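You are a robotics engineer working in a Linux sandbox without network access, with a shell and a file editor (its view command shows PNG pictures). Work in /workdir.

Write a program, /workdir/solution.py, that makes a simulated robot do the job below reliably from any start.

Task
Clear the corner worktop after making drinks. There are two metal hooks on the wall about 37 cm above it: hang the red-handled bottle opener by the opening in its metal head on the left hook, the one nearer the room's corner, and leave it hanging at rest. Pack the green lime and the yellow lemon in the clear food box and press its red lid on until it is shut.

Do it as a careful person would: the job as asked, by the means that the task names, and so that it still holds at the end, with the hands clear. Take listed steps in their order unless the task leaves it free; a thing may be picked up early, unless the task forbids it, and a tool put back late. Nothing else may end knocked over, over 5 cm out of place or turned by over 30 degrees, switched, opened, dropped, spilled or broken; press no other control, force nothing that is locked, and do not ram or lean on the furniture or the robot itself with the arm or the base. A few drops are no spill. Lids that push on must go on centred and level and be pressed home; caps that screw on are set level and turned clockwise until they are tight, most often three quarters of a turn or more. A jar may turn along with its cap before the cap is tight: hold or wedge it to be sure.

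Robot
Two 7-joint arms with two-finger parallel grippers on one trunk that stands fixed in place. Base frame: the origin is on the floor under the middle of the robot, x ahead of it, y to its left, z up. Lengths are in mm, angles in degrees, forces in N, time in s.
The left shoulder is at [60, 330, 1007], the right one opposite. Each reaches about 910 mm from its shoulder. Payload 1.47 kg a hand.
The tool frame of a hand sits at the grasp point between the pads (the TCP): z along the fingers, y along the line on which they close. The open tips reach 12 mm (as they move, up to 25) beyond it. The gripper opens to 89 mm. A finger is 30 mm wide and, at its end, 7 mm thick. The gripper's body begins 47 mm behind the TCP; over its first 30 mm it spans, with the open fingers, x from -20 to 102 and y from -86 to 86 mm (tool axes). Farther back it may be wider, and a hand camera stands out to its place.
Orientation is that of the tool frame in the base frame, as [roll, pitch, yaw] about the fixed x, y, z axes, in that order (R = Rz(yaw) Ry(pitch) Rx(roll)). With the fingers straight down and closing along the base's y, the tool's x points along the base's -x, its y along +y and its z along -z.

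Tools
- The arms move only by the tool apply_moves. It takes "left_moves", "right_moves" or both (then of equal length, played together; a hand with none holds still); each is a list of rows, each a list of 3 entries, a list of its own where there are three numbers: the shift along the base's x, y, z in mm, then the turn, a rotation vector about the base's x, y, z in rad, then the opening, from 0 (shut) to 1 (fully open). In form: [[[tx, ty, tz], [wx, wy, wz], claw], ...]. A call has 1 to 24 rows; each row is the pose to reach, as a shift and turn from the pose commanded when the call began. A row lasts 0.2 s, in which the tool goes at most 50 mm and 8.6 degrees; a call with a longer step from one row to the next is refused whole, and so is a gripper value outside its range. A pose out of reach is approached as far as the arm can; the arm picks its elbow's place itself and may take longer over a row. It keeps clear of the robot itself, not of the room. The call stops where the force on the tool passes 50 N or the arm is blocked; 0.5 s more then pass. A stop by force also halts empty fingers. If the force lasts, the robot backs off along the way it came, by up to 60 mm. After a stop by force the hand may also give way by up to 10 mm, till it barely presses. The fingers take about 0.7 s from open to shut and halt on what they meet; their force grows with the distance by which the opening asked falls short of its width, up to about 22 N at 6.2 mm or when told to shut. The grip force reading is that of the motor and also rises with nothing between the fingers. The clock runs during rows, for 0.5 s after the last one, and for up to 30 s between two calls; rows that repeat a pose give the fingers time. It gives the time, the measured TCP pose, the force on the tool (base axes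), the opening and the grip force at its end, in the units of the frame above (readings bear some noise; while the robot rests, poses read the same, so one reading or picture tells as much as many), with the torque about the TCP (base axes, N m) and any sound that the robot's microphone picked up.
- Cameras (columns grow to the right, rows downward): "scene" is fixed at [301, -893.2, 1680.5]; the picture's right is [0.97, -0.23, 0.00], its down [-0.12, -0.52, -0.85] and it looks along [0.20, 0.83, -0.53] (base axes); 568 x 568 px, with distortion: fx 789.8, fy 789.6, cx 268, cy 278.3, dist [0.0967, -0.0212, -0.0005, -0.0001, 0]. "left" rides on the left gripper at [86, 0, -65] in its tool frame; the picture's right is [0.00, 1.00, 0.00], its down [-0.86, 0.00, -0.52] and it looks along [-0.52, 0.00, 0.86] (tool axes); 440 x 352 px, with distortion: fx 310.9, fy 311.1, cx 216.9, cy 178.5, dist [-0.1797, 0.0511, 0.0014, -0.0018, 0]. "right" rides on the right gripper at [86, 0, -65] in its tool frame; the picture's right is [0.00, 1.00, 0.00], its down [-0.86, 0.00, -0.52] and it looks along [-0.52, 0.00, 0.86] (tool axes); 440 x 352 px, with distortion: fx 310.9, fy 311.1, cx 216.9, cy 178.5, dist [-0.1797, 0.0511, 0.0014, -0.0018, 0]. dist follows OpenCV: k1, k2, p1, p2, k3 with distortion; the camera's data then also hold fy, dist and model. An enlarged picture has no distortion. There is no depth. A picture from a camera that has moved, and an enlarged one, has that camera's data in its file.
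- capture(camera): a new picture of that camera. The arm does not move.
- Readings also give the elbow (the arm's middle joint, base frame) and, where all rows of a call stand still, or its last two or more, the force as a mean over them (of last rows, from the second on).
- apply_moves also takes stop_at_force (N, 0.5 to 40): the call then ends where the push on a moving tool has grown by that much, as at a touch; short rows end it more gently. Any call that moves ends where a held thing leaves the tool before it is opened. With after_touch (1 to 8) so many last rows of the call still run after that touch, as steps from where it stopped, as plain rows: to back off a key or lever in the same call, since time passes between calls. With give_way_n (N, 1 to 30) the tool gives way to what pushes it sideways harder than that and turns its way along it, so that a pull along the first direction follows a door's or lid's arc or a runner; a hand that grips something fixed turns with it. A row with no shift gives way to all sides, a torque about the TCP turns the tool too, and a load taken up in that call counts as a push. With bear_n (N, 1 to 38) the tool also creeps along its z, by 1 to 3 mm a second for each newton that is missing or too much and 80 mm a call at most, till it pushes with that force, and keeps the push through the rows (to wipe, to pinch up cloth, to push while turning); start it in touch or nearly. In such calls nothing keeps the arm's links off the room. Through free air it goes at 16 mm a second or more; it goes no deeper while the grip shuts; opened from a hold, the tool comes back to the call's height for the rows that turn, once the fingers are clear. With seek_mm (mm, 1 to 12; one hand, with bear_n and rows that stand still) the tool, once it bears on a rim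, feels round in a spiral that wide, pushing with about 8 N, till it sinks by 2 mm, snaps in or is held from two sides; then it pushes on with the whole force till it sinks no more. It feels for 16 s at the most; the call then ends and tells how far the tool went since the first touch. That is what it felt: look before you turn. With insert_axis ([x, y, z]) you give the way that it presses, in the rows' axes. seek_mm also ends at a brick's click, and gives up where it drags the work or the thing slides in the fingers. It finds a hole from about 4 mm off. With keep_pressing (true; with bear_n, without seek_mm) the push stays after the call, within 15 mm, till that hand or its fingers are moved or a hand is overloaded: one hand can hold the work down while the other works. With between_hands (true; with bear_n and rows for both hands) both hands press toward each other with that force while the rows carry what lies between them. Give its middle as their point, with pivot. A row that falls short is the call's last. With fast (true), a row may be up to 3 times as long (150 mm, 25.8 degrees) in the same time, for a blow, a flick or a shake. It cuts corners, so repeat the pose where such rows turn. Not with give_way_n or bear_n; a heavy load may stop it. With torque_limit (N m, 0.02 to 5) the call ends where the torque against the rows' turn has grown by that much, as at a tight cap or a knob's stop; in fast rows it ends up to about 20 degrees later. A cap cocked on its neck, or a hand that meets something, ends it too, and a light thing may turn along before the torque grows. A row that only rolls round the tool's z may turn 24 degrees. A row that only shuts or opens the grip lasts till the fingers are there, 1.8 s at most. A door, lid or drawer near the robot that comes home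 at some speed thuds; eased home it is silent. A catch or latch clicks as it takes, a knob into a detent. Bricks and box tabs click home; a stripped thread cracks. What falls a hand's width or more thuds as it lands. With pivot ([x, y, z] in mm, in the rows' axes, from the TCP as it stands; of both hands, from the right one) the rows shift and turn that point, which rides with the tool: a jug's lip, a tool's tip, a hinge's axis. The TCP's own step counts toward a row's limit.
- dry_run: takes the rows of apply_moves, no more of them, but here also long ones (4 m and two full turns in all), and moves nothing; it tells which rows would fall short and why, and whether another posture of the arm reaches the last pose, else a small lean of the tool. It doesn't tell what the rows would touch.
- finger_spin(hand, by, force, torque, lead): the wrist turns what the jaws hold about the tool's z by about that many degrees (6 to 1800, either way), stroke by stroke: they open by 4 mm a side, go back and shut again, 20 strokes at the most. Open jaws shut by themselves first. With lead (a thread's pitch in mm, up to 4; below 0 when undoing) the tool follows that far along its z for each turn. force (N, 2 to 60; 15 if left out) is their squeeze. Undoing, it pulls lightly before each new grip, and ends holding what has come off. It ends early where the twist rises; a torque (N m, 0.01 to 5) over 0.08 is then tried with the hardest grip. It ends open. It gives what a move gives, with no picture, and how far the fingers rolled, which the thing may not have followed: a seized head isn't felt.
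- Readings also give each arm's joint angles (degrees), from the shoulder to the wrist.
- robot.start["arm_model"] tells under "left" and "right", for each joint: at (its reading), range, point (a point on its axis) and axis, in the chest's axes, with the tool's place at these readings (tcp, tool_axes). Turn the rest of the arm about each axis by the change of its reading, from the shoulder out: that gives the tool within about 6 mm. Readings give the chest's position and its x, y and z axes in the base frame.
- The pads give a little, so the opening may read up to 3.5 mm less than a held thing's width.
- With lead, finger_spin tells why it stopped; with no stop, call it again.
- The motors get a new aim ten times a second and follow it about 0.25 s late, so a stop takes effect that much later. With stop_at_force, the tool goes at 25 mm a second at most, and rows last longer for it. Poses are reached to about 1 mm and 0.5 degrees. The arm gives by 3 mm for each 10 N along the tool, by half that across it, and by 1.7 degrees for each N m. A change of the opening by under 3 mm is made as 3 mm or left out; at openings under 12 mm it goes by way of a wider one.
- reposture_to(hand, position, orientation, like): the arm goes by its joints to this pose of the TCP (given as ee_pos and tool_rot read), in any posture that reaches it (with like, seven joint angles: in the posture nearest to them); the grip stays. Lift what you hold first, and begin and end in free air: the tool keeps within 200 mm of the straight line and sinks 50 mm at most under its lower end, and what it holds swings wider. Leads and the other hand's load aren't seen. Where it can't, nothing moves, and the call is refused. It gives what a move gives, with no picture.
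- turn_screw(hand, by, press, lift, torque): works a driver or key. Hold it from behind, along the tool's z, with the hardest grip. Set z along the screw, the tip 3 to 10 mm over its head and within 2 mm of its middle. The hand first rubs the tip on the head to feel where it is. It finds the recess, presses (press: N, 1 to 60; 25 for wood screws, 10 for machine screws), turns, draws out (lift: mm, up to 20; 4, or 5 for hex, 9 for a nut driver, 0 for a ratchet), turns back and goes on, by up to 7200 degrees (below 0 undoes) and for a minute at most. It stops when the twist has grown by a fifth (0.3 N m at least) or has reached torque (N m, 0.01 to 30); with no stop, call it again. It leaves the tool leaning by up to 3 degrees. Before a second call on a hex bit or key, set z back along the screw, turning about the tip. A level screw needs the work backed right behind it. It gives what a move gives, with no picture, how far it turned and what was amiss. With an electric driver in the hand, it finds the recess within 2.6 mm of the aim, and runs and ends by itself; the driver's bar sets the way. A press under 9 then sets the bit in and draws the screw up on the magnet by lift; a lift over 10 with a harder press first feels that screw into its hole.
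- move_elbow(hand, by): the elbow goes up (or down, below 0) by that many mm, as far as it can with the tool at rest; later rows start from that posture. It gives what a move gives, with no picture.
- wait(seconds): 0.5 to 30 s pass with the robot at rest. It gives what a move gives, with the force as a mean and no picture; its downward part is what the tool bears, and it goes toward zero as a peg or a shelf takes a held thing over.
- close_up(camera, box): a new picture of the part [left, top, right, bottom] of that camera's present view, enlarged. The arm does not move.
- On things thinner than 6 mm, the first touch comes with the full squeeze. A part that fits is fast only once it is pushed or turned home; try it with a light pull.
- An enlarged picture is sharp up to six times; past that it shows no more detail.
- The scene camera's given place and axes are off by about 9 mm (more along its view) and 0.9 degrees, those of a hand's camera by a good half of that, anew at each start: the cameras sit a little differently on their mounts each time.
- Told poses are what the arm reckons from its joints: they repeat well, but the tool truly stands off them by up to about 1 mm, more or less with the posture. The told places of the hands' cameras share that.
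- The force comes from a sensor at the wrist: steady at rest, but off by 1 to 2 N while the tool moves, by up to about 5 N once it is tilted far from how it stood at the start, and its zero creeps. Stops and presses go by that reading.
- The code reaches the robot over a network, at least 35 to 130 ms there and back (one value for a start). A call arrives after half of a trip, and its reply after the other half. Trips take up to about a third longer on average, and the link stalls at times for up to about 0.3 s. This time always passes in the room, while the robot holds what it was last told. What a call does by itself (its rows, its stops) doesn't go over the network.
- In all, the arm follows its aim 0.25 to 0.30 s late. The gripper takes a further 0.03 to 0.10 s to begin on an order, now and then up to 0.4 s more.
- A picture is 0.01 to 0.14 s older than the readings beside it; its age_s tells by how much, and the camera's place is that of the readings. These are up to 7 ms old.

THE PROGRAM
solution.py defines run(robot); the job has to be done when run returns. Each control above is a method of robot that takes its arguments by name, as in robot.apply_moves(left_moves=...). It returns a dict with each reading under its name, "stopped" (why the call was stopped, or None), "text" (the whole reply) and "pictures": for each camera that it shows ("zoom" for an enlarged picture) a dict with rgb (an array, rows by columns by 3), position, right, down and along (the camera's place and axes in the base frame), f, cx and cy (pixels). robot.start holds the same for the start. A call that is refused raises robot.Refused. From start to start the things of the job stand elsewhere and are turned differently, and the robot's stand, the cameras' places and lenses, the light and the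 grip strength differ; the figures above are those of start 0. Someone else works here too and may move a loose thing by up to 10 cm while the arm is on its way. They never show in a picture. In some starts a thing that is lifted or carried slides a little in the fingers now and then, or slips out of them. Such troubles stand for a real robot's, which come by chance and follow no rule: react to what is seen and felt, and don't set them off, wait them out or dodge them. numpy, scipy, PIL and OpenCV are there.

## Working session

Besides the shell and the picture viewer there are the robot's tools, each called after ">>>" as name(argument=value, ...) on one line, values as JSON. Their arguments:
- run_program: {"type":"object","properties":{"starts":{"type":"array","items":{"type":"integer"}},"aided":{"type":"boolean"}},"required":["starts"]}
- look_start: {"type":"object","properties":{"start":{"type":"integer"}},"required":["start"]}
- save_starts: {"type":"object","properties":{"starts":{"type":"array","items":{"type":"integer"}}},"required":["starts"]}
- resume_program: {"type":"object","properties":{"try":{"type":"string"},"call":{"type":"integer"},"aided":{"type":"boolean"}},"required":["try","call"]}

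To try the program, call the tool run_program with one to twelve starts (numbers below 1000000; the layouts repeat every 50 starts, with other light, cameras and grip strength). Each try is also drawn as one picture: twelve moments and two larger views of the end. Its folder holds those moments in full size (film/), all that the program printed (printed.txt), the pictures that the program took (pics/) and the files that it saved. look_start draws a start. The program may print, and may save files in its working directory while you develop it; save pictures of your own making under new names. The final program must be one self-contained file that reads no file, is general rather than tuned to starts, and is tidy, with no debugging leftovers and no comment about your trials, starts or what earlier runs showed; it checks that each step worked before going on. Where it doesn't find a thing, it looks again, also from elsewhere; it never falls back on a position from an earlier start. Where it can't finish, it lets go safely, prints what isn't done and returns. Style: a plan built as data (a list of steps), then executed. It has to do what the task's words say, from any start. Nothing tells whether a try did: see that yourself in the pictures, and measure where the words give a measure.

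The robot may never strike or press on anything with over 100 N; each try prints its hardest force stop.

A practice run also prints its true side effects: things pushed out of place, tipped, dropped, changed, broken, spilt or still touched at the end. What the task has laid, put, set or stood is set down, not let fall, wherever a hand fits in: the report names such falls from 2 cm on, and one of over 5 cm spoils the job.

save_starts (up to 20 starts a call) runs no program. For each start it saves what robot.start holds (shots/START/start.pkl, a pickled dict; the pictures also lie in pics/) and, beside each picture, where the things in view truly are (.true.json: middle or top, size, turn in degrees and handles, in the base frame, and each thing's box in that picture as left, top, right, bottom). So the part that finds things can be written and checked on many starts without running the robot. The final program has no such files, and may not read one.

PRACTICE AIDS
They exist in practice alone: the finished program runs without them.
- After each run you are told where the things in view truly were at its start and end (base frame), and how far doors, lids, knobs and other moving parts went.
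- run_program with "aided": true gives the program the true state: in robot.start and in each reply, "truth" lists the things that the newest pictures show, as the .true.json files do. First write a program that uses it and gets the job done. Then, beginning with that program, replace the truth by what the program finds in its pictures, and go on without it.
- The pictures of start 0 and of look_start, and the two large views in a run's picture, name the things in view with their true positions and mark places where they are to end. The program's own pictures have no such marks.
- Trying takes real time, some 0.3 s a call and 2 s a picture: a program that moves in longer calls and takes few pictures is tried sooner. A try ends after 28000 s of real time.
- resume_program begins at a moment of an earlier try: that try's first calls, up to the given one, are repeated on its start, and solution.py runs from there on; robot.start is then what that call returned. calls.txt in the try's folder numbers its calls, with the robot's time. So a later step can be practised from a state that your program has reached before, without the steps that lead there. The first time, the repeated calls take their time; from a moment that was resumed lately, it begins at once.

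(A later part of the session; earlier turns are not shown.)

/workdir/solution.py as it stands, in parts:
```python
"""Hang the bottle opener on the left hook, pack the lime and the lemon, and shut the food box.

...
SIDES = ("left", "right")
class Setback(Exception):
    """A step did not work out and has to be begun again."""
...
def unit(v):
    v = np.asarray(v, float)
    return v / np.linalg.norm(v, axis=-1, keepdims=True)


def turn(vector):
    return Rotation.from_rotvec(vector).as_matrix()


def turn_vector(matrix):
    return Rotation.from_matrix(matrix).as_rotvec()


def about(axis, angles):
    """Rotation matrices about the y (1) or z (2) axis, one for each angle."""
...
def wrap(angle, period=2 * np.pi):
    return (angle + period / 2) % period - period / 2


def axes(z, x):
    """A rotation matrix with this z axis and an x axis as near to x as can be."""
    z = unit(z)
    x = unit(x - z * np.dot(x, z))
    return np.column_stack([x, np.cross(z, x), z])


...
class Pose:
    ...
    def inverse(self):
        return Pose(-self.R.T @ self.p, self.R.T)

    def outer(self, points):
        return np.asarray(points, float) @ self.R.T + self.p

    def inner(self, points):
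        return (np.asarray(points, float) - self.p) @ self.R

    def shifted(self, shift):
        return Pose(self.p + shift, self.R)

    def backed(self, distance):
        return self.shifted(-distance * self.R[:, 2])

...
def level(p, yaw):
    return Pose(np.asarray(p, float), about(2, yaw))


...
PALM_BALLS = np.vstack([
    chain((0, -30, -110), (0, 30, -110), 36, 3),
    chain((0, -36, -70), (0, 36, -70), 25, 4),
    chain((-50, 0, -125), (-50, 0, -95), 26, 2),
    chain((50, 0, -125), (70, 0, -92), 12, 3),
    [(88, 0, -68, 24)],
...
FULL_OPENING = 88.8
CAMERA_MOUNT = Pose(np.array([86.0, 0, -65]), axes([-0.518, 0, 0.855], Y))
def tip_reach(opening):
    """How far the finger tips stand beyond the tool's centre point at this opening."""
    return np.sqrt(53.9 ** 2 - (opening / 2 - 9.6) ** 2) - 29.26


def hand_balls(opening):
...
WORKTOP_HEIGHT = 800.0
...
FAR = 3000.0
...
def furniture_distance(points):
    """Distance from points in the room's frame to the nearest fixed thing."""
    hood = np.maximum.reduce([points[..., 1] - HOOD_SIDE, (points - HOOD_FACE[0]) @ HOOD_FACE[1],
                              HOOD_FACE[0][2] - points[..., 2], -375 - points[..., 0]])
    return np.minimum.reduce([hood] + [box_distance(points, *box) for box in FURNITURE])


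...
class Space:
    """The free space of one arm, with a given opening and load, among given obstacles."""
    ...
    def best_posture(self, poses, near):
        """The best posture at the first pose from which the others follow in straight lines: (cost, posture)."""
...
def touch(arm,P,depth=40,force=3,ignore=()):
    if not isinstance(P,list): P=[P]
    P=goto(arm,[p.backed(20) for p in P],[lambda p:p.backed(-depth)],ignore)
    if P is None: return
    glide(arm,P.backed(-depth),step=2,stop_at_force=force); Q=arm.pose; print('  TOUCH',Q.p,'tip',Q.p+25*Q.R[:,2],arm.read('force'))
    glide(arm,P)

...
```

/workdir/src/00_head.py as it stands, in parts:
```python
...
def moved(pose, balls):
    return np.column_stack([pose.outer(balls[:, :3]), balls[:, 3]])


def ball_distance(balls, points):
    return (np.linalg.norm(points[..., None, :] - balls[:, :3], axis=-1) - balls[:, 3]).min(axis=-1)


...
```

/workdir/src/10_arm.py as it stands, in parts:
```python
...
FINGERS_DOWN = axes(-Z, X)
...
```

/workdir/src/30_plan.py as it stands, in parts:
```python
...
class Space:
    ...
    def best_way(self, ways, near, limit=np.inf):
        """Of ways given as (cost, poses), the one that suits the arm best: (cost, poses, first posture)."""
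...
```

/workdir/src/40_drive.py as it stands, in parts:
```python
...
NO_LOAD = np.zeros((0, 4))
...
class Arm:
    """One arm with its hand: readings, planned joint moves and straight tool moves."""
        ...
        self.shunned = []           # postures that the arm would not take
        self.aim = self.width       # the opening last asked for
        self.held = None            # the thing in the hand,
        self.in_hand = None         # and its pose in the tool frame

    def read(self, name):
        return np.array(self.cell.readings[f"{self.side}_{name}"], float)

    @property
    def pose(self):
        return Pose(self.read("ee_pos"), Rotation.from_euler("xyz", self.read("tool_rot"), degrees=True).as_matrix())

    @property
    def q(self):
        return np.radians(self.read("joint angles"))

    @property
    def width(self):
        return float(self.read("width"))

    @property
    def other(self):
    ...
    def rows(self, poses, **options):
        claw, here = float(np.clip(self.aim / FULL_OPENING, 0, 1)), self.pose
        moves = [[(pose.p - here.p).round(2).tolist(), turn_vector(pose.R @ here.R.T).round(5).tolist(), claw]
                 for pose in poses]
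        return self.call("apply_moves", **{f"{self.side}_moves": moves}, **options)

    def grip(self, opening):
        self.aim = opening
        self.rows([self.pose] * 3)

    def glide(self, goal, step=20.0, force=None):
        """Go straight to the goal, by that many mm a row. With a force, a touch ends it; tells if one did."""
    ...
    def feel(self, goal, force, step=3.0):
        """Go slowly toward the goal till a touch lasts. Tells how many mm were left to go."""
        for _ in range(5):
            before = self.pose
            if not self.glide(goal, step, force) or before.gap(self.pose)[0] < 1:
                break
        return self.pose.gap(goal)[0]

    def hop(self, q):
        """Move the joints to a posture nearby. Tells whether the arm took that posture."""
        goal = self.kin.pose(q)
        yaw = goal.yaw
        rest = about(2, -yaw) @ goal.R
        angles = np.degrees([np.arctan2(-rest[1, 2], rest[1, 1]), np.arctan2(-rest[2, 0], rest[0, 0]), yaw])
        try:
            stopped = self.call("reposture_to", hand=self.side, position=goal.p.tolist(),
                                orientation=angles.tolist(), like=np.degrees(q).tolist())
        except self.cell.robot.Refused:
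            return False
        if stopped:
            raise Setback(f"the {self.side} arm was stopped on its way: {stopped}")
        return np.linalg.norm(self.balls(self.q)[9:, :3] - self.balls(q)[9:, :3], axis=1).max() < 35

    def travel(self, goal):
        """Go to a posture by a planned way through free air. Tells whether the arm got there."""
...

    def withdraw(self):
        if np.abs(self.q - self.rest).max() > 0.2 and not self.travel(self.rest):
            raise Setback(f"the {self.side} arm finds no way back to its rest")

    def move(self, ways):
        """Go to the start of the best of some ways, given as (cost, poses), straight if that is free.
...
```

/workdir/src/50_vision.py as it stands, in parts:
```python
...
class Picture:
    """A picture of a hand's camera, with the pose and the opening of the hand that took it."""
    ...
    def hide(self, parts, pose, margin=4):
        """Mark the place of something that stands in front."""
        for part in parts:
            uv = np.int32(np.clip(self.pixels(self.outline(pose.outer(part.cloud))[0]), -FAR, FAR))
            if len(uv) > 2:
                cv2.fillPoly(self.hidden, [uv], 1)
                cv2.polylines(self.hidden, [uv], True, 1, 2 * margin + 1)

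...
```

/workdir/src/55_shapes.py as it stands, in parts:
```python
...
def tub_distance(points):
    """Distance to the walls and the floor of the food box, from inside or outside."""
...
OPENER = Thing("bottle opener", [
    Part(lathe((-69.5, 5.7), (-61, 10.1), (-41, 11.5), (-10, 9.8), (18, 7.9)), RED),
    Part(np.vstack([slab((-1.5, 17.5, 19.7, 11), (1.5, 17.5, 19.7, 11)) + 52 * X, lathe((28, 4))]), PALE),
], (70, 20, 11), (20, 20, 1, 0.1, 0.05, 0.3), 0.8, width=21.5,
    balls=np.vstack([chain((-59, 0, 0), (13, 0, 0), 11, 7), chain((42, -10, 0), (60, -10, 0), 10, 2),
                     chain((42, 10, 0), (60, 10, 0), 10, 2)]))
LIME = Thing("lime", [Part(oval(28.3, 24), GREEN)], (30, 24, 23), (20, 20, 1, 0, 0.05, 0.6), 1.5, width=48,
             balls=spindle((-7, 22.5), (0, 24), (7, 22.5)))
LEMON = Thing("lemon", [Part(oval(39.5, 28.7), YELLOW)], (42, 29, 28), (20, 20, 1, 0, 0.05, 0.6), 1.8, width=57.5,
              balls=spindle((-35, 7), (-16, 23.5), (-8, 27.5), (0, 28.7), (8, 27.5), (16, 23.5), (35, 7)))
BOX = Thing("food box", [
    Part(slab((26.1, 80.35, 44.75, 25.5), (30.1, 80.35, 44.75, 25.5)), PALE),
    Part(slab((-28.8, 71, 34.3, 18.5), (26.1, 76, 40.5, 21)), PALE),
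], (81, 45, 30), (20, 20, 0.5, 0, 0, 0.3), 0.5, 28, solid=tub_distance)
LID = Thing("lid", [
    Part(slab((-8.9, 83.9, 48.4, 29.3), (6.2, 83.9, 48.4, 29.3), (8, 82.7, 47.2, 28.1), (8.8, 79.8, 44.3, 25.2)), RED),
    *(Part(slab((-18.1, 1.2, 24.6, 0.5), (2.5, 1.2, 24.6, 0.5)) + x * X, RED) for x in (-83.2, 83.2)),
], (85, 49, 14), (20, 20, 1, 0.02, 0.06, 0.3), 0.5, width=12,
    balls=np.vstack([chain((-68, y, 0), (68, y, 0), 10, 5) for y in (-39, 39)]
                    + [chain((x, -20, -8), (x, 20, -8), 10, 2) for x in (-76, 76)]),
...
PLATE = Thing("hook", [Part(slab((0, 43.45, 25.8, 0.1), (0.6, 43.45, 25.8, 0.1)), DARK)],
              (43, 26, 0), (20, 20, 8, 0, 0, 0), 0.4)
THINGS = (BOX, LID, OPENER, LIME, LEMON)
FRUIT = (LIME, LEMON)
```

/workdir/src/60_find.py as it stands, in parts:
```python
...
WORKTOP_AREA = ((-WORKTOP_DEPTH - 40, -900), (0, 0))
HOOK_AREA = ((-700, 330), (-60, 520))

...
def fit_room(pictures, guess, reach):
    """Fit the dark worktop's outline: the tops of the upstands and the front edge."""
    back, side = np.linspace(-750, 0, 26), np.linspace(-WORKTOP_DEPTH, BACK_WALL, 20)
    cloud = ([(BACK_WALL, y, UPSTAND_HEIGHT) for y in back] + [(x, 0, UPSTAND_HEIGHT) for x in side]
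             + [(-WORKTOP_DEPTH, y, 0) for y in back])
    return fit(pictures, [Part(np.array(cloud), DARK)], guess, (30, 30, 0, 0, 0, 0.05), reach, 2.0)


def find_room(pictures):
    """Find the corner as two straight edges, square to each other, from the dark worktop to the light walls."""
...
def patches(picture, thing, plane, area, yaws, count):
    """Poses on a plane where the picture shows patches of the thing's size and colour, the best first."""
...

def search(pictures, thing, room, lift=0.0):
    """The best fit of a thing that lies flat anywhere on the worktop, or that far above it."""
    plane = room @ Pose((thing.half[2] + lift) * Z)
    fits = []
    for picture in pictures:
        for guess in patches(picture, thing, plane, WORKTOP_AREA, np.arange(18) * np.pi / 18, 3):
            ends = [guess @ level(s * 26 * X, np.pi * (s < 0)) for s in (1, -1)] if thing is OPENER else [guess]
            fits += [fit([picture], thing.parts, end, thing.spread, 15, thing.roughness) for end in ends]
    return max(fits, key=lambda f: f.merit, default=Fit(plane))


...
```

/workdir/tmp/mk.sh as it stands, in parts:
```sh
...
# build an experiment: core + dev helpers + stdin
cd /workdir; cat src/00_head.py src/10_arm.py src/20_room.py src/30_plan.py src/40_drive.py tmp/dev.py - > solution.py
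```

```bash
cd /workdir; sed -i 's/\], (85, 49, 14), (20/], (85, 49, 13), (20/' src/55_shapes.py
cat > src/65_cell.py <<'E'


# ---------------------------------------------------------------- what the robot knows

SURE = 0.6              # the merit of a fit that is believed
BOX_FLOOR = 4.0
LOOSE = (20, 20, 15, 0.3, 0.3, 0.3)
HELD = {OPENER: (6, 1, 3, 0.15, 0.12, 0.03), LID: (5, 1, 1.5, 0.04, 0.1, 0.02),
        LIME: (6, 1.5, 2, 0, 0.15, 0.2), LEMON: (6, 1.5, 2, 0, 0.15, 0.2)}
LOOKOUTS = [(-270, -200), (-270, -520), (-400, -350), (-130, -130), (-130, -450), (-430, -130), (-400, -700)]


def views(targets, directions, distances):
    """Ways to poses from which the camera sees a target in the part of its picture that the fingers leave free."""
    aim = (CAMERA_MOUNT @ Pose(np.zeros(3), turn(0.12 * X))).inverse()
    return [(0, [Pose(target - distance * unit(direction), axes(direction, np.cross(direction, Z + 0.01 * X))
                      @ about(2, roll)) @ aim])
            for target, direction, distance, roll in product(targets, directions, distances, np.arange(12) * np.pi / 6)]


def lies_flat(thing, pose):
    return abs(pose.p[2] - WORKTOP_HEIGHT - thing.half[2]) < 9 and abs(pose.R[2, 0]) < 0.15


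class Cell:
    """The robot, and what it has found out about its surroundings."""

    def __init__(self, robot):
        self.robot, self.readings = robot, dict(robot.start)
        self.rng = np.random.default_rng(0)
        self.arms = {side: Arm(self, side) for side in SIDES}
        self.overviews = [Picture(robot.start["pictures"][side], self.arms[side]) for side in SIDES]
        self.room = None
        self.hook = None        # the middle of the hook's plate, with the room's axes
        self.poses = {}         # where each thing was last seen
        self.missing = {}       # where things were last that have to be searched for
        self.snaps = 0

    def call(self, name, **arguments):
        reply = getattr(self.robot, name)(**arguments)
        self.readings.update(reply)
        self.snaps += "snap" in (reply.get("heard") or "")
        return reply

    def lose(self, thing, pose):
        self.poses.pop(thing, None)
        self.missing[thing] = pose

    def in_box(self, point):
        return BOX in self.poses and bool((np.abs(self.poses[BOX].inner(point)) < (70, 35, 25)).all())

    def laid(self, thing, pose):
        """The pose in which a thing lies flat at this place."""
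        floor = WORKTOP_HEIGHT + BOX_FLOOR * (thing in FRUIT and self.in_box(pose.p))
        return level([*pose.p[:2], floor + thing.half[2]], pose.yaw)

    def clearances(self, balls, ignore=()):
        """The room between balls and the walls, and between them and the loose things."""
        points, radii = balls[..., :3], balls[..., 3]
        walls = furniture_distance(self.room.inner(points) + 6 * Z) - radii
        loose = [thing.distance(pose.inner(points)) - radii for thing, pose in self.poses.items() if thing not in ignore]
        return walls.min(), np.min(loose, initial=FAR)

    def look(self, arm, handle_only=False):
        """Take a picture, and measure in it how the load sits in the hand."""
        arm.call("wait", seconds=0.5)
        picture = Picture(self.call("capture", camera=arm.side)["pictures"][arm.side], arm)
        if thing := arm.held:
            parts = thing.parts[:1] if handle_only else thing.parts
            found = max((fit([picture], parts, arm.pose @ arm.in_hand, HELD[thing], reach, thing.roughness)
                         for reach in (4, 10)), key=lambda f: f.support)
            if found.support < 0.45:
                raise Setback(f"the {thing.name} does not sit in the hand as it should")
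            arm.in_hand = arm.pose.inverse() @ found.pose
            picture.hide(thing.parts, found.pose)
        return picture

    def spot(self, picture, thing, least=SURE):
        """Look for a thing in a picture and note where it is. Tells whether it was seen."""
        last = self.poses.get(thing)
        if last and not lies_flat(thing, last):
            found = fit([picture], thing.parts, last, LOOSE, 12, thing.roughness)
        else:
            guesses = [last, search(picture, thing, self.room).pose] if last else [search(picture, thing, self.room).pose]
            found = max((fit([picture], thing.parts, self.laid(thing, guess), thing.spread, 8, thing.roughness)
                         for guess in guesses), key=lambda f: f.merit)
        if found.merit < least:
            return False
        reversed_ = last and thing is not OPENER and found.pose.R[:, 0] @ last.R[:, 0] < 0
        self.poses[thing] = found.pose @ level(np.zeros(3), np.pi) if reversed_ else found.pose
        return True

    def look_from(self, ways_for, target):
        """Take a picture with the arm that is at work or else the nearer one, whichever gets to one of its ways."""
        arms = sorted(self.arms.values(), key=lambda arm: (arm.resting, np.linalg.norm(arm.kin.shoulder - target)))
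        for arm in arms:
            try:
                arm.move(ways_for(arm))
                return self.look(arm)
            except Setback:
                if arm is arms[-1]:
                    raise

    def look_down(self, target, distances=(330, 400), turned=0.0):
        def ways_for(arm):
            outward = about(2, turned) @ unit((target - arm.kin.shoulder) * [1, 1, 0])
            return views([target], [slope * outward - Z for slope in (0.3, 0.7)], distances)

        return self.look_from(ways_for, target)

    def find(self, thing):
        """Unless it is known where a thing is, look for it: first where it last was, then all over the worktop."""
        if thing in self.poses:
            return
        targets = [self.room.outer([x, y, 20]) for x, y in LOOKOUTS]
        if thing in self.missing:
            x, y, _ = self.room.inner(self.missing[thing].p)
            targets.insert(0, self.room.outer([min(x, -100), min(y, -100), 20]))
        for target in targets:
            picture = self.look_down(target)
            for other in THINGS:
                if other is not thing and other in self.poses and lies_flat(other, self.poses[other]):
                    self.spot(picture, other)
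            if self.spot(picture, thing):
                return
        raise Setback(f"the {thing.name} is nowhere to be seen")
E
cat > src/70_handle.py <<'E'


# ---------------------------------------------------------------- picking up and setting down

LIFT = 85.0
OVERSHOOT = 6.0         # how far a move that feels for a touch aims beyond it
HANDY_PLACE = np.array([480.0, 50.0])


def leaning_holds(thing, point, depth, rolls, pitches, yaws):
    """Holds as (cost, tool pose in the thing's frame), with the finger tips up to depth beyond a point of it."""
    fingers = np.vstack([hand_balls(thing.width + more) for more in (0, 16)])
    for roll, pitch, yaw in product({*rolls, *np.negative(rolls)}, {*pitches, *np.negative(pitches)}, yaws):
        R = Rotation.from_euler("ZXY", [yaw, roll, pitch], degrees=True).as_matrix() @ FINGERS_DOWN
        tool = Pose(np.array(point, float), R).backed(tip_reach(thing.width) - depth)
        balls = moved(tool, fingers)
        short = max((balls[:, 3] - balls[:, 2]).max() + 1.3 - thing.half[2], 0) / -R[2, 2]
        if short <= max(depth - 3, 0):
            yield 0.035 * abs(roll) + 0.06 * abs(pitch) + 1.5 * (yaw % 180 != 0), tool.backed(short)


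@cache
def holds(thing):
    if thing is OPENER:
        return list(leaning_holds(thing, (-15, 0, 0), 9.5, (0, 7, 14, 21), (0, 15, 30, 45), (0, 180)))
    if thing is LID:
        return [hold for y, (x, yaw) in product((-42.5, 42.5), ((12, 0), (-12, 180)))
                for hold in leaning_holds(thing, (x, y, 5), 0, (0,), (0, 12), (yaw,))]
    yaws = range(0, 360, 45) if thing is LIME else (0, 25, 155, 180, 205, 335)
    return list(leaning_holds(thing, (0, 0, 0), 10, (0, 15, 30, 45), (0, 12, 30, 45), yaws))


def approach(tool):
    """The poses on the way to a grip, and the one to which the thing is lifted."""
    return [tool.backed(50).shifted(65 * Z), tool.backed(50), tool, tool.shifted(LIFT * Z)]


@dataclass
class Grasp:
    arm: Arm
    hold: Pose
    opening: float


def crowding(cell, thing, hold, opening):
    """What it costs that the hand comes near to other things in this grip."""
    tool = cell.poses[thing] @ hold
    balls = np.array([moved(tool.backed(distance), hand_balls(opening)) for distance in (0, 15, 30, 50)])
    walls, loose = cell.clearances(balls, [thing])
    return 0.1 * (max(7 - walls, 0) ** 2 + max(5 - loose, 0) ** 2) if walls > 3 and loose > -6 else np.inf


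def choose_grasp(cell, thing, onward):
    """The best grasp from which the thing can go one of the ways that onward gives for its pose in the hand."""
    options = []
    for cost, hold in holds(thing):
        crowd, opening = min((crowding(cell, thing, hold, thing.width + spare) + (22 - spare) / 8, thing.width + spare)
                             for spare in (22, 14, 8))
        options.append((cost + crowd, hold, opening))
    least, best = np.inf, None
    for cost, hold, opening in sorted(options, key=lambda option: option[0]):
        in_hand, ways = hold.inverse(), None
        for arm in cell.arms.values():
            if cost + 2 * GOOD_POSTURE >= least:
                return best
            reach, posture = Space(arm, opening, NO_LOAD).best_posture(approach(cell.poses[thing] @ hold), arm.q)
            if cost + reach < least:
                ways = onward(in_hand) if ways is None else ways
                loaded = Space(arm, thing.width, moved(in_hand, thing.balls))
                more, poses, _ = loaded.best_way(ways, posture, least - cost - reach)
                if poses:
                    least, best = cost + reach + more, Grasp(arm, hold, opening)
    return best


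def stays(cell, arm, thing, within):
    """Look at a thing and what lies near it. Tells whether it is still within that many mm of where it was."""
    picture, before = cell.look(arm), cell.poses[thing]
    for other, pose in list(cell.poses.items()):
        if other is not thing and lies_flat(other, pose) and pose.gap(before)[0] < 250:
            cell.spot(picture, other, 0.7)
    if not cell.spot(picture, thing):
        cell.lose(thing, before)
        return False
    distance, angle = cell.poses[thing].gap(before)
    return distance < within and angle * (thing.half[0] - thing.half[1]) < within


def take(cell, thing, grasp):
    """Grip and lift a thing. Tells whether that was done; it is not if the thing has been moved."""
    arm = grasp.arm
    crowd = crowding(cell, thing, grasp.hold, grasp.opening)
    arm.grip(grasp.opening)
    way_out = arm.move([(0, approach(cell.poses[thing] @ grasp.hold))])[:1]
    try:
        for within in (15, 8):
            if not stays(cell, arm, thing, within) or crowding(cell, thing, grasp.hold, grasp.opening) > crowd + 2:
                return False
            above, near, tool, _ = approach(cell.poses[thing] @ grasp.hold)
            way_out = [near, above]
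            if arm.feel(near, 5, 10) > 2:
                raise Setback(f"something is in the way above the {thing.name}")
        overshoot = OVERSHOOT * (thing is LID)
        if arm.feel(tool.backed(-overshoot), 1.5 if thing is LID else 4) > overshoot + 4:
            raise Setback(f"the fingers do not get round the {thing.name}")
        arm.grip(0)
        if not 0.75 < arm.width / thing.width < 1.27:
            arm.grip(grasp.opening)
            raise Setback(f"the fingers did not catch the {thing.name}")
        arm.held, arm.in_hand = thing, arm.pose.inverse() @ cell.poses.pop(thing)
        way_out = [arm.pose.shifted(LIFT * Z)]
    finally:
        arm.retreat(way_out)
    cell.look(arm)
    return True


def release(cell, arm, spare):
    """Open the hand by that much and back away from the thing."""
    cell.poses[arm.held], arm.held = arm.pose @ arm.in_hand, None
    arm.grip(min(arm.width + spare, FULL_OPENING))
    arm.retreat(approach(arm.pose)[1::-1])


def setting_ways(cell, thing, in_hand):
    """Ways to set a thing down on a free place of the worktop that is easy to reach."""
    ways = []
    for x, y in product(range(-420, -150, 45), range(-640, -130, 45)):
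        place = cell.room.outer([x, y, thing.half[2]])
        free = cell.clearances(np.append(place, thing.half[0])[None], [thing])[1]
        if free > 25:
            cost = np.linalg.norm(place[:2] - HANDY_PLACE) / 100 + max(60 - free, 0) / 20
            tools = [level(place, yaw) @ in_hand.inverse() for yaw in np.arange(8) * np.pi / 4]
            ways += [(cost, [tool.shifted(LIFT * Z), tool]) for tool in tools]
    return sorted(ways, key=lambda way: way[0])[:96]


def set_down(cell, arm):
    """Lower the load onto a free place, or where there is no way to one, straight down, and let go on touch."""
    thing = arm.held
    try:
        arm.move(setting_ways(cell, thing, arm.in_hand))
    except Setback:
        if not arm.held:
            raise
    height = (arm.pose @ arm.in_hand).p[2] - WORKTOP_HEIGHT - thing.half[2]
    arm.feel(arm.pose.shifted(-(height + 2 * OVERSHOOT) * Z), 2)
    release(cell, arm, 16)


def pick_up(cell, thing, onward):
    """Pick a thing up so that it can go its way. If no grasp allows that, move it to a handier place first."""
    for _ in range(6):
        cell.find(thing)
        suited = choose_grasp(cell, thing, onward)
        grasp = suited or choose_grasp(cell, thing, partial(setting_ways, cell, thing))
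        if grasp is None:
            cell.lose(thing, cell.poses[thing])
            raise Setback(f"no hand can get at the {thing.name}")
        if take(cell, thing, grasp):
            if suited:
                return grasp.arm
            set_down(cell, grasp.arm)
    raise Setback(f"the {thing.name} could not be picked up")
E
cat > src/80_steps.py <<'E'


# ---------------------------------------------------------------- getting one's bearings

def find_corner(cell):
    if cell.room:
        for arm in cell.arms.values():
            arm.glide(Pose(arm.pose.p, turn(0.3 * Z) @ arm.pose.R))
            arm.rest = arm.q
            cell.overviews.append(cell.look(arm))
    found = find_room(cell.overviews)
    cell.room = found.pose
    if found.support < 0.15:
        raise Setback("the corner of the worktop is not to be made out")


def ready_arm(side, cell):
    """Measure where the arm's camera sits, look the corner over with it and choose a place for the arm to rest."""
    arm, room = cell.arms[side], cell.room
    arm.grip(FULL_OPENING)
    y = {"left": -200, "right": -420}[side] + cell.rng.uniform(-60, 60)
    arm.move(views([room.outer([0, y, 240])], [room.R @ [1, s, -0.2] for s in (0, 0.4)], [280]))
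    found = measure_mount(cell.look(arm))
    arm.mount = found.pose if found.support > SURE else CAMERA_MOUNT
    if found.support <= SURE:
        raise Setback(f"the {side} fingers are not to be made out")
    arm.move(views([room.outer([-200, -200, 0])], [room.R @ [x, y, -1] for x, y in ((0.5, 0.5), (0.6, 0))], [480]))
    cell.overviews.append(cell.look(arm))
    pictures = [picture for picture in cell.overviews if picture.arm.mount is not CAMERA_MOUNT]
    cell.room = fit_room(pictures, room, 25).pose
    outward = 1 if side == "left" else -1
    arm.move([(0, [Pose(np.array([x, outward * y, 1300.0]), axes(-Z, -X))]) for x, y in ((250, 350), (200, 280))])
    arm.rest = arm.q


def find_things(cell):
    for thing, picture in product(THINGS, cell.overviews):
        if thing not in cell.poses:
            cell.spot(picture, thing, 0.7)


# ---------------------------------------------------------------- the bottle opener

RING_BAR = 67.0         # where, along the opener, its head bears on the hook
HANGING = Pose(np.array([-20.0, 0, -114]), axes(-X, Z))
# The head's way onto the hook, from the middle of the plate: into the wall, up, and the opener's lean in degrees.
THREADING = [(-100, 15, 55), (-50, 5, 55), (-22, -5, 55), (-22, -40, 55), (-21, -41, 32), (-21, -41, 8), (-20, -52, 8)]


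def find_left_hook(cell):
    room = cell.room

    def look_at(target, slants, distance):
        ways = views([target], [room.R @ [1, y, z] for y, z in product(slants, (0, -0.3))], [distance])
        return cell.look_from(lambda arm: ways, target)

    middle = room.outer([0, cell.rng.uniform(-380, -320), 410])
    plates = find_hooks(look_at(middle, (0, -0.3, 0.3), 430), room)
    if len(plates) < 2:
        raise Setback("the two hooks are not to be seen")
    pictures = [look_at(plates[0].p, slants, 200) for slants in ((-0.5, -0.2), (0.3, 0.6))]
    found = fit(pictures, PLATE.parts, plates[0], PLATE.spread, 10, PLATE.roughness)
    if found.merit < SURE:
        raise Setback("the left hook is not to be made out")
    cell.hook = Pose(found.pose.p, room.R)


def hanging_ways(cell, in_hand):
    if in_hand.R[0, 0] < 0:
        return []
    ways = []
    for swing in (0, -0.25, 0.25):
        poses = [cell.hook @ level([x, 0, z], swing) @ Pose(np.zeros(3), about(1, np.radians(lean)) @ HANGING.R)
                 @ Pose(-RING_BAR * X) @ in_hand.inverse() for x, z, lean in THREADING]
        if cell.clearances(np.array([moved(pose, hand_balls(45)) for pose in poses]), THINGS)[0] > 5:
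            ways.append((4 * abs(swing), poses + approach(poses[-1])[1::-1]))
    return ways


def hang_opener(cell):
    arm = pick_up(cell, OPENER, partial(hanging_ways, cell))
    arm.move(hanging_ways(cell, arm.in_hand))
    cell.look(arm, handle_only=True)
    *way, lowest, _, _ = arm.move(hanging_ways(cell, arm.in_hand))
    way_out = way[:1]
    try:
        for pose in way[1:]:
            if arm.feel(pose, 3) > 2:
                raise Setback("the opener's head does not pass over the hook")
            way_out.insert(0, pose)
        if arm.feel(lowest, 1.5, 1) < 1.5:
            raise Setback("the hook does not bear the opener")
    except Setback:
        arm.retreat(way_out)
        raise
    release(cell, arm, 24)


def opener_hangs(cell):
    if OPENER in cell.poses and cell.poses[OPENER].p[2] < WORKTOP_HEIGHT + 2 * CLUTTER_HEIGHT:
        return False
    pose = cell.poses[OPENER] = cell.hook @ HANGING
    ways = views([pose.p], [cell.room.R @ [1, y, -0.3] for y in (0, -0.4, 0.4)], [260])
    picture = cell.look_from(lambda arm: ways, pose.p)
    for count in range(20):
        found = fit([picture], OPENER.parts[:1], pose, (8, 15, 5, 0, 0.05, 0.2), 20, OPENER.roughness)
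        if found.merit < SURE or found.pose.gap(cell.poses[OPENER])[0] > 25:
            break
        if count and found.pose.gap(pose)[0] < 1:
            return True
        pose, picture = found.pose, cell.look(picture.arm)
    cell.lose(OPENER, cell.missing.get(OPENER, pose))
    return False


# ---------------------------------------------------------------- the fruit

RELEASE_GAP = 6.0


def placings(cell, fruit, in_hand, width):
    """Tool poses that put a fruit on the box's floor, the best place for each turn of the hand: (cost, pose)."""
    box = cell.poses[BOX]
    others = [moved(box.inverse() @ cell.poses[other], other.balls) for other in FRUIT
              if other is not fruit and other in cell.poses and cell.in_box(cell.poses[other].p)]
    load = moved(in_hand, fruit.balls)
    balls = np.vstack([load, hand_balls(width + RELEASE_GAP)[len(PALM_BALLS):]])
    places = np.mgrid[-45:46:1.5, -4:5:2, :1].reshape(3, -1).T
    found = []
    for yaw in np.radians(np.arange(0, 360, 10)):
        R = about(2, yaw) @ FINGERS_DOWN
        tool = Pose(-R @ in_hand.p, R)
        tool = tool.shifted(((load[:, 3] - tool.outer(load[:, :3])[:, 2]).max() + BOX_FLOOR - BOX.half[2]) * Z)
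        points = tool.outer(balls[:, :3]) + places[:, None]
        distance = np.minimum.reduce([tub_distance(points)] + [ball_distance(other, points) + 1 for other in others])
        room = (distance - balls[:, 3]).min(axis=1)
        cost = 0.12 * np.maximum(4.5 - room, 0) ** 2
        if fruit is LIME and not others:
            cost += 0.2 * np.maximum(40 - np.abs(places[:, 0]), 0)
        for end in (-1, 1):
            k = np.where(end * places[:, 0] >= 0, cost - 0.001 * room, np.inf).argmin()
            if room[k] > -4:
                found.append((cost[k], box @ tool.shifted(places[k])))
    return found


def packing_ways(cell, fruit, in_hand, width=None):
    """Ways from a pose with a view of the box, over it and down into it."""
    if abs(in_hand.R[2, 0]) > 0.3 or (fruit is LEMON and abs(in_hand.R[1, 0]) > 0.3):
        return []
    ways = []
    for cost, tool in placings(cell, fruit, in_hand, width or fruit.width):
        ahead = tool.inner(cell.poses[BOX].p)[0]
        lookout = tool.shifted((LIFT + 30) * Z + (ahead - 65) * tool.R[:, 0])
        ways.append((cost - ahead / 100, [lookout, tool.shifted(LIFT * Z), tool]))
    return sorted(ways, key=lambda way: way[0])[:24]


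def box_stays(cell, arm, least=SURE):
    """Look at the box and what is in it. Tells whether it is about where it was; if it is not seen, looks again."""
    before = cell.poses[BOX]
    packed = {fruit: before.inverse() @ cell.poses[fruit] for fruit in FRUIT
              if fruit in cell.poses and cell.in_box(cell.poses[fruit].p)}
    picture = cell.look(arm)
    if not cell.spot(picture, BOX, least):
        arm.move([(rise / -100, [arm.pose.shifted(rise * Z)]) for rise in (140, 90, 40)])
        picture = cell.look(arm)
        if not cell.spot(picture, BOX):
            cell.lose(BOX, before)
            raise Setback("the food box is not to be seen")
        before = None
    for fruit, pose in packed.items():
        cell.poses[fruit] = cell.poses[BOX] @ pose
        cell.spot(picture, fruit, 0.7)
    return before is not None and np.all(np.less(cell.poses[BOX].gap(before), (12, 0.12)))


def pack(fruit, cell):
    cell.find(BOX)
    arm = pick_up(cell, fruit, partial(packing_ways, cell, fruit))
    for _ in range(5):
        way = arm.move(packing_ways(cell, fruit, arm.in_hand, arm.width))
        if not box_stays(cell, arm):
            continue

        def nearest():
            tools = placings(cell, fruit, arm.in_hand, arm.width)
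            return min(tools, key=lambda t: t[0] + np.dot(t[1].gap(way[-1]), (0.05, 3)), default=(0, way[-1]))[1]

        arm.move([(0, [nearest().shifted(LIFT * Z)])])
        if not box_stays(cell, arm, 0.45):
            continue
        tool = nearest()
        above = arm.move([(0, [tool.shifted(LIFT * Z), tool])])[0]
        try:
            landed = arm.feel(tool.shifted(-OVERSHOOT * Z), 2) < OVERSHOOT + 7
        except Setback:
            arm.retreat([above])
            raise
        if landed:
            return release(cell, arm, RELEASE_GAP)
        arm.retreat([above])
    raise Setback(f"the {fruit.name} does not get down into the box")


def is_packed(fruit, cell):
    """Whether the fruit lies in the box, and if it is the first, leaves room for the second."""
    cell.find(BOX)
    picture = cell.look_down(cell.poses[BOX].p, (240, 290))
    for thing in (BOX, fruit):
        if not cell.spot(picture, thing):
            if thing in cell.poses:
                cell.lose(thing, cell.poses[thing])
            return False
    if not cell.in_box(cell.poses[fruit].p):
        return False
    if fruit is LIME:
        upright = min(holds(LEMON), key=lambda hold: hold[0])[1]
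        return any(cost < 4 for cost, _ in placings(cell, LEMON, upright.inverse(), LEMON.width))
    return cell.spot(picture, LIME) and cell.in_box(cell.poses[LIME].p)


# ---------------------------------------------------------------- the lid

SEATED = 31.0           # the lid's middle above the box's, when it lies on but is not yet shut
RECESS = 4.4            # the floor of the lid's recess above its middle
# The lid's way onto the box: how far to the side away from the hand, and how high.
LANDING = [(92, 90), (40, 30), (0, 25), (0, 0)]
TRIALS = [(0, 0), (0, 0), (1.5, 0), (-1.5, 0), (0, 1.5), (0, -1.5)]


def covering_ways(cell, in_hand):
    side = -np.sign(in_hand.inverse().p[1])
    return [(0, [cell.poses[BOX] @ level(SEATED * Z, yaw) @ Pose(np.array([0, side * y, z])) @ in_hand.inverse()
                 for y, z in LANDING]) for yaw in (0, np.pi)]


def put_lid_on(cell):
    cell.find(BOX)
    arm = pick_up(cell, LID, partial(covering_ways, cell))

    def way():
        return min((poses for _, poses in covering_ways(cell, arm.in_hand)), key=lambda poses: poses[0].gap(arm.pose)[1])

    for _ in range(4):
        arm.move(covering_ways(cell, arm.in_hand))
        if box_stays(cell, arm, 0.5):
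            break
    for x, y in TRIALS:
        arm.glide(way()[1])
        if not box_stays(cell, arm, 0.45):
            raise Setback("the food box has been moved")
        shift = cell.poses[BOX].R @ [x, y, 0]
        _, _, above, seated = (pose.shifted(shift) for pose in way())
        try:
            arm.feel(above, 3, 8)
            left = arm.feel(seated.shifted(-OVERSHOOT * Z), 2, 2)
        except Setback:
            arm.retreat([above.shifted(40 * Z)])
            raise
        if abs(left - OVERSHOOT) < 3.5:
            return release(cell, arm, 12)
        arm.retreat([above])
    raise Setback("the lid does not settle on the box")


def lid_lies_on(cell):
    cell.find(BOX) if BOX not in cell.poses else None
    seated = cell.poses[BOX] @ Pose(SEATED * Z)
    picture = cell.look_down(seated.p, (220, 280))
    found = fit([picture], LID.parts, seated, (5, 5, 2, 0.05, 0.05, 0.05), 8, LID.roughness)
    distance, angle = found.pose.gap(seated)
    if found.merit > 0.7 and distance < 5 and angle < 0.06:
        cell.poses[LID] = found.pose
        return True
    if LID in cell.poses and not lies_flat(LID, cell.poses[LID]):
        cell.lose(LID, cell.poses[LID])
    return False


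def press_lid(cell):
    """Press the lid's middle with the shut fingers, harder each time, till it snaps."""
    top = cell.poses[BOX].outer((SEATED + RECESS) * Z)
    tools = [Pose(top, about(2, yaw) @ FINGERS_DOWN).backed(tip_reach(0)) for yaw in np.arange(8) * np.pi / 4]
    ways = [(0, [tool.backed(40), tool.backed(-OVERSHOOT)]) for tool in tools]
    arm = min(cell.arms.values(), key=lambda arm: Space(arm, 0, NO_LOAD).best_way(ways, arm.q)[0] + arm.resting)
    arm.grip(0)
    above, deepest = arm.move(ways)
    try:
        if abs(arm.feel(deepest, 2, 2) - OVERSHOOT) > 3.5:
            raise Setback("the lid does not lie level on the box")
        for force in (15, 26, 38):
            if not cell.snaps:
                arm.rows([arm.pose] * 10, bear_n=force)
    finally:
        arm.retreat([above.backed(40)])


def lid_is_shut(cell):
    return cell.snaps > 0 and lid_lies_on(cell)


def withdraw_hands(cell):
    for arm in sorted(cell.arms.values(), key=lambda arm: arm.resting):
        arm.withdraw()


# ---------------------------------------------------------------- the plan

@dataclass
class Step:
    name: str
    act: Callable
    check: Callable = None      # a look at the result, where the act does not check it itself
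    needs: tuple = ()           # the steps that must have worked before


BEARINGS = ("find the corner", "ready the right arm", "ready the left arm")
PLAN = [
    Step("find the corner", find_corner),
    Step("ready the right arm", partial(ready_arm, "right"), needs=BEARINGS[:1]),
    Step("ready the left arm", partial(ready_arm, "left"), needs=BEARINGS[:2]),
    Step("look the worktop over", find_things, needs=BEARINGS),
    Step("find the left hook", find_left_hook, needs=BEARINGS),
    Step("hang the bottle opener", hang_opener, opener_hangs, ("find the left hook",)),
    Step("pack the lime", partial(pack, LIME), partial(is_packed, LIME), BEARINGS),
    Step("pack the lemon", partial(pack, LEMON), partial(is_packed, LEMON), BEARINGS),
    Step("put the lid on", put_lid_on, lid_lies_on, ("pack the lime", "pack the lemon")),
    Step("press the lid shut", press_lid, lid_is_shut, ("put the lid on",)),
    Step("withdraw the hands", withdraw_hands, needs=BEARINGS[:1]),
]
ATTEMPTS = 6


def attempt(cell, action):
    """Do something; if it goes wrong, say so and set down what a hand holds. Tells whether it worked."""
    try:
        return action(cell) is not False
    except (Setback, cell.robot.Refused) as setback:
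        print(f"Setback: {setback}.")
    for arm in cell.arms.values():
        if arm.held:
            try:
                set_down(cell, arm)
            except (Setback, cell.robot.Refused) as setback:
                print(f"Setback: {setback}.")
    return False


def carry_out(cell, step):
    for _ in range(ATTEMPTS):
        worked = attempt(cell, step.act)
        if attempt(cell, step.check) if step.check else worked:
            return True
    return False


def run(robot):
    cell, done = Cell(robot), set()
    for step in PLAN:
        if done.issuperset(step.needs) and carry_out(cell, step):
            done.add(step.name)
        else:
            print(f"Not done: {step.name}.")
E
python - <<'E'
def sub(f,a,b,n=1):
    s=open(f).read(); assert a in s,(f,a); open(f,'w').write(s.replace(a,b,n))
sub('src/40_drive.py','''    def withdraw(self):
        if np.abs(self.q - self.rest).max() > 0.2 and not self.travel(self.rest):''','''    def withdraw(self):
        if not self.resting and not self.travel(self.rest):''')
sub('src/40_drive.py','''    @property
    def other(self):''','''    @property
    def resting(self):
        return np.abs(self.q - self.rest).max() < 0.2

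    @property
    def other(self):''')
sub('src/40_drive.py','''    def hop(self, q):''','''    def retreat(self, poses):
        """Back out through the poses, with or without the load."""
        try:
            for pose in poses:
                self.glide(pose, 10)
        except Setback:
            self.glide(poses[-1], 10)
            raise

    def hop(self, q):''')
s=open('src/60_find.py').read()
a=s.index('def search(')
s=s[:a]+'''def search(picture, thing, room):
    """The best fit of a thing that lies flat anywhere on the worktop."""
    plane = room @ Pose(thing.half[2] * Z)
    fits = []
    for guess in patches(picture, thing, plane, WORKTOP_AREA, np.arange(18) * np.pi / 18, 3):
        ends = [guess @ level(s * 26 * X, np.pi * (s < 0)) for s in (1, -1)] if thing is OPENER else [guess]
        fits += [fit([picture], thing.parts, end, thing.spread, 15, thing.roughness) for end in ends]
    return max(fits, key=lambda f: f.merit, default=Fit(plane))


def find_hooks(picture, room):
    """The hooks' plates from the corner outward, with their z axes out of the wall and their y axes up."""
    wall = room @ Pose(BACK_WALL * X, np.column_stack([-Y, Z, -X]))
    fits = [fit([picture], PLATE.parts, guess, PLATE.spread, 12, PLATE.roughness)
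            for guess in patches(picture, PLATE, wall, HOOK_AREA, np.zeros(1), 4)]
    return sorted((f.pose for f in fits if f.merit > 0.5), key=lambda pose: wall.inner(pose.p)[0])
'''
s=s.replace('HOOK_AREA = ((-700, 330), (-60, 520))','HOOK_AREA = ((60, 330), (660, 520))')
open('src/60_find.py','w').write(s)
E
cat > tmp/wrap.py <<'E'


# ================================================================ development wrapper
import pickle as _pk, time as _tm, traceback as _tb
np.set_printoptions(precision=1,suppress=True,linewidth=170)
_LOG=[]; _TRUE={}; _T0=_tm.time()
def _p(c,*a): print('%6.1f'%c.readings['t'],*a,flush=True)
_call=Cell.call
def _call2(s,name,**kw):
    try: rep=_call(s,name,**kw)
    except s.robot.Refused as e: _p(s,'   REFUSED',name,str(e)[:150]); raise
    if name=='capture':
        _TRUE.clear(); _TRUE.update({t['name']:t for t in rep.get('truth') or []})
        a=s.arms[kw['camera']]
        _LOG.append(dict(data=rep['pictures'][a.side],side=a.side,readings={k:v for k,v in s.readings.items() if k not in('pictures','truth','arm_model')},truth=dict(_TRUE),
            mount=(a.mount.p,a.mount.R),room=s.room and (s.room.p,s.room.R),poses={t.name:(p.p,p.R) for t,p in s.poses.items()},held=a.held and (a.held.name,a.in_hand.p,a.in_hand.R)))
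    elif rep.get('heard') or (rep.get('stopped') and 'as much as was asked' not in rep['stopped']): _p(s,'   !',name,rep.get('stopped'),rep.get('heard'))
    return rep
Cell.call=_call2
def _err(th,pose):
    t=_TRUE.get(th.name)
    if not t or 'centre' not in t: return ''
    return 'err %s %.0f°'%(pose.p-t['centre'],np.degrees(wrap(pose.yaw-np.radians(t['yaw']),2*np.pi if th is OPENER else np.pi)))
_fit=fit; _last=[]
def fit(*a,**k):
    f=_fit(*a,**k); _last.append(f); del _last[:-2]; return f
_spot=Cell.spot
def _spot2(s,pic,th,*a):
    old=s.poses.get(th); ok=_spot(s,pic,th,*a); f=max(_last,key=lambda f:f.merit) if old and lies_flat(th,old) else _last[-1]
    if ok or not a or a[0]<.6: _p(s,'    #%d'%(len(_LOG)-1),th.name,'seen' if ok else 'NOT SEEN','%.2f/%.2f'%(f.support,f.seen),f.pose.p,'moved %.0f'%f.pose.gap(old)[0] if old else '',_err(th,f.pose))
    return ok
Cell.spot=_spot2
_look=Cell.look
def _look2(s,arm,*a,**k):
    try: return _look(s,arm,*a,**k)
    finally:
        if arm.held: _p(s,'    #%d'%(len(_LOG)-1),'in hand %.2f'%max(f.support for f in _last),arm.in_hand.p,np.degrees(turn_vector(arm.in_hand.R)),'w',arm.width,_err(arm.held,arm.pose@arm.in_hand))
Cell.look=_look2
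_cg=choose_grasp
def choose_grasp(c,th,on):
    t=_tm.time(); g=_cg(c,th,on); _p(c,'  grasp',th.name,g and (g.arm.side,(c.poses[th]@g.hold).R[:,2].round(2).tolist(),g.opening),'%.1fs'%(_tm.time()-t)); return g
_feel=Arm.feel
def _feel2(s,goal,force,*a):
    r=_feel(s,goal,force,*a)
    if r>1: _p(s.cell,'   feel left %.1f'%r,s.pose.p,s.read('force'))
    return r
Arm.feel=_feel2
_travel=Arm.travel
def _travel2(s,goal):
    t=s.cell.readings['t']; n=len(s.shunned); r=_travel(s,goal)
    if not r or len(s.shunned)>n or s.held: _p(s.cell,'   travel',s.side,r,'shunned',len(s.shunned)-n,'%.0fs'%(s.cell.readings['t']-t),np.degrees(goal))
    return r
Arm.travel=_travel2
_mm=measure_mount
def measure_mount(p):
    f=_mm(p); print('   mount %.2f'%f.support,f.pose.p-CAMERA_MOUNT.p); return f
_co=carry_out
def carry_out(c,step):
    _p(c,'STEP',step.name,'(real %.0fs)'%(_tm.time()-_T0)); r=_co(c,step)
    if 'corner' in step.name or 'ready' in step.name: _p(c,'   room',c.room.p,'%.2f'%np.degrees(c.room.yaw))
    if 'hook' in step.name and r: _p(c,'   hook',c.hook.p,c.room.inner(c.hook.p))
    return r
_run=run
def run(robot):
    try: _run(robot)
    except Exception: _tb.print_exc(file=__import__('sys').stdout)
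    finally: _pk.dump(({k:v for k,v in robot.start.items()},_LOG),open('log.pkl','wb')); print('END real %.0fs'%(_tm.time()-_T0))
E
cat > tmp/build.sh <<'E'
#!/bin/bash
# build.sh [extra files]: the program, with development wrappers if named
cd /workdir; cat src/*.py "$@" > solution.py; python -c "import ast;ast.parse(open('solution.py').read())"
E
chmod +x tmp/build.sh; tmp/build.sh tmp/wrap.py; python -c "import solution"; wc -l solution.py
```

```text
1780 solution.py
```

>>> run_program(starts=[0], aided=true)

```text
start 0: the program ran to its end; ended at 858 s after 568 calls; force stops 0; side effects: none; picture: runs/025_start0/film.png
truly, at the start (base frame, mm): bottle opener middle [489.0, 364.0, 812.0], turned -20.0 degrees; lime middle [480.0, 230.0, 823.0], turned 0.0 degrees; food box middle [533.0, 42.0, 830.0], turned 36.0 degrees; lemon middle [798.0, -46.0, 828.0], turned -97.0 degrees; light switch middle [455.0, 440.0, 1236.0], turned to 6.0 degrees (shut -6.0, open 6.0)
truly, at the end (base frame, mm): bottle opener middle [660.0, 226.0, 811.0], turned 48.0 degrees; lime middle [497.0, 6.0, 827.0], turned -19.0 degrees; food box middle [529.0, 39.0, 830.0], turned 38.0 degrees; light switch middle [455.0, 440.0, 1236.0], turned to 6.0 degrees (shut -6.0, open 6.0)
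truly, parts that move: light switch turns from -6 (shut) to 6 (open) degrees: 6 at the start, 6 to 6 on the way, 6 at the end; left pan cupboard door turns from 0 (shut) to 88 (open) degrees: 0 at the start, 0 to 0 on the way, 0 at the end
8.8     #79 lemon seen 0.94/1.00 [796.5 -49.1 827.4] moved 3 err [-1.5 -3.1 -0.6] 3°
 703.4     #80 lemon seen 0.94/1.00 [796.6 -48.8 826.4] moved 1 err [-1.4 -2.8 -1.6] 2°
 709.4    feel left 1.1 [791.7 -48.2 836.8] [-0.1  0.  -0.6]
 715.4     #81 in hand 0.81 [-2.5 -0.3 14.7] [-149.4   -3.3  -12.8] w 52.4 err [-0.1 -5.6 -4.4] -3°
 723.1     #82 in hand 0.60 [-3.4 -0.1 17. ] [-147.7   -5.5  -26.7] w 52.4 err [ 5.3 -2.7 -6.7] 5°
 723.1     #82 food box seen 0.99/0.51 [530.6  38.5 829.3] moved 1 err [-0.4 -0.5 -0.7] -0°
 723.1     #82 lime seen 1.00/0.47 [499.3   6.1 827.3] moved 1 err [0.3 0.1 0.3] -4°
 726.3     #83 in hand 0.69 [-4.2 -0.5 19.1] [-145.7   -9.4  -38.5] w 52.4 err [ 6.4 -3.2 -8.5] 4°
 726.3     #83 food box seen 1.00/0.76 [530.2  38.6 829.2] moved 0 err [-0.8 -0.4 -0.8] -0°
 726.3     #83 lime seen 0.94/1.00 [499.2   6.  826.2] moved 1 err [ 0.2 -0.  -0.8] -7°
 743.5     #84 food box seen 1.00/0.96 [528.1  37.8 829.2] moved 2 err [-0.9 -0.2 -0.8] -0°
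 743.5     #84 lemon seen 0.92/1.00 [542.   49.1 826.7] moved 5 err [ 1.  -0.9 -6.3] -4°
 743.5     #84 lime seen 0.85/1.00 [497.5   4.7 825.5] moved 2 err [ 0.5 -0.3 -1.5] -3°
 743.5 STEP put the lid on (real 693s)
 743.5   grasp lid ('left', [0.02, -0.0, -1.0], 34) 0.1s
 767.8     #85 lid seen 0.98/0.95 [ 510.  -130.3  814.4] moved 2 err [ 1.  -0.3  1.4] -0°
 771.5    feel left 1.5 [ 515.8 -172.4  893.8] [-0.2  0.  -0.4]
 772.6     #86 lid seen 0.98/0.90 [ 509.6 -130.3  813.6] moved 1 err [ 0.6 -0.3  0.6] -0°
 779.3    feel left 6.0 [ 519.5 -172.6  843.9] [-0.2  0.4  0.1]
 784.5     #87 in hand 0.99 [-11.6 -42.4  30.1] [179.8   0.    0.3] w 12.0 err [ 1.1 -0.2  0.1] -0°
 790.7     #88 in hand 0.96 [-11.6 -42.5  30.2] [179.7  -0.1   0.6] w 12.0 err [ 0.6  0.  -0.5] -0°
 790.7     #88 food box seen 1.00/0.71 [529.   39.4 829.7] moved 2 err [-0.   1.4 -0.3] -0°
 790.7     #88 lime seen 0.72/1.00 [498.1   5.9 825.9] moved 1 err [ 1.1  0.9 -1.1] -20°
 790.7     #88 lemon seen 0.77/0.88 [542.2  50.  832.5] moved 5 err [ 1.2 -0.  -0.5] 11°
 794.5     #89 in hand 0.78 [-11.5 -42.6  29.8] [179.1  -0.1   0.5] w 12.0 err [ 0.1  0.6 -0. ] 0°
 794.5     #89 food box seen 0.91/0.43 [529.2  39.4 829.9] moved 0 err [ 0.2  1.4 -0.1] -0°
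 803.0    feel left 6.7 [564.8  11.9 890.8] [-0.2  0.   0.8]
 816.0 STEP press the lid shut (real 762s)
 826.4    feel left 6.6 [529.6  39.  889.6] [-0.1 -0.1  0.2]
 831.7    ! apply_moves None snap
 837.6 STEP withdraw the hands (real 784s)
END real 800s
```

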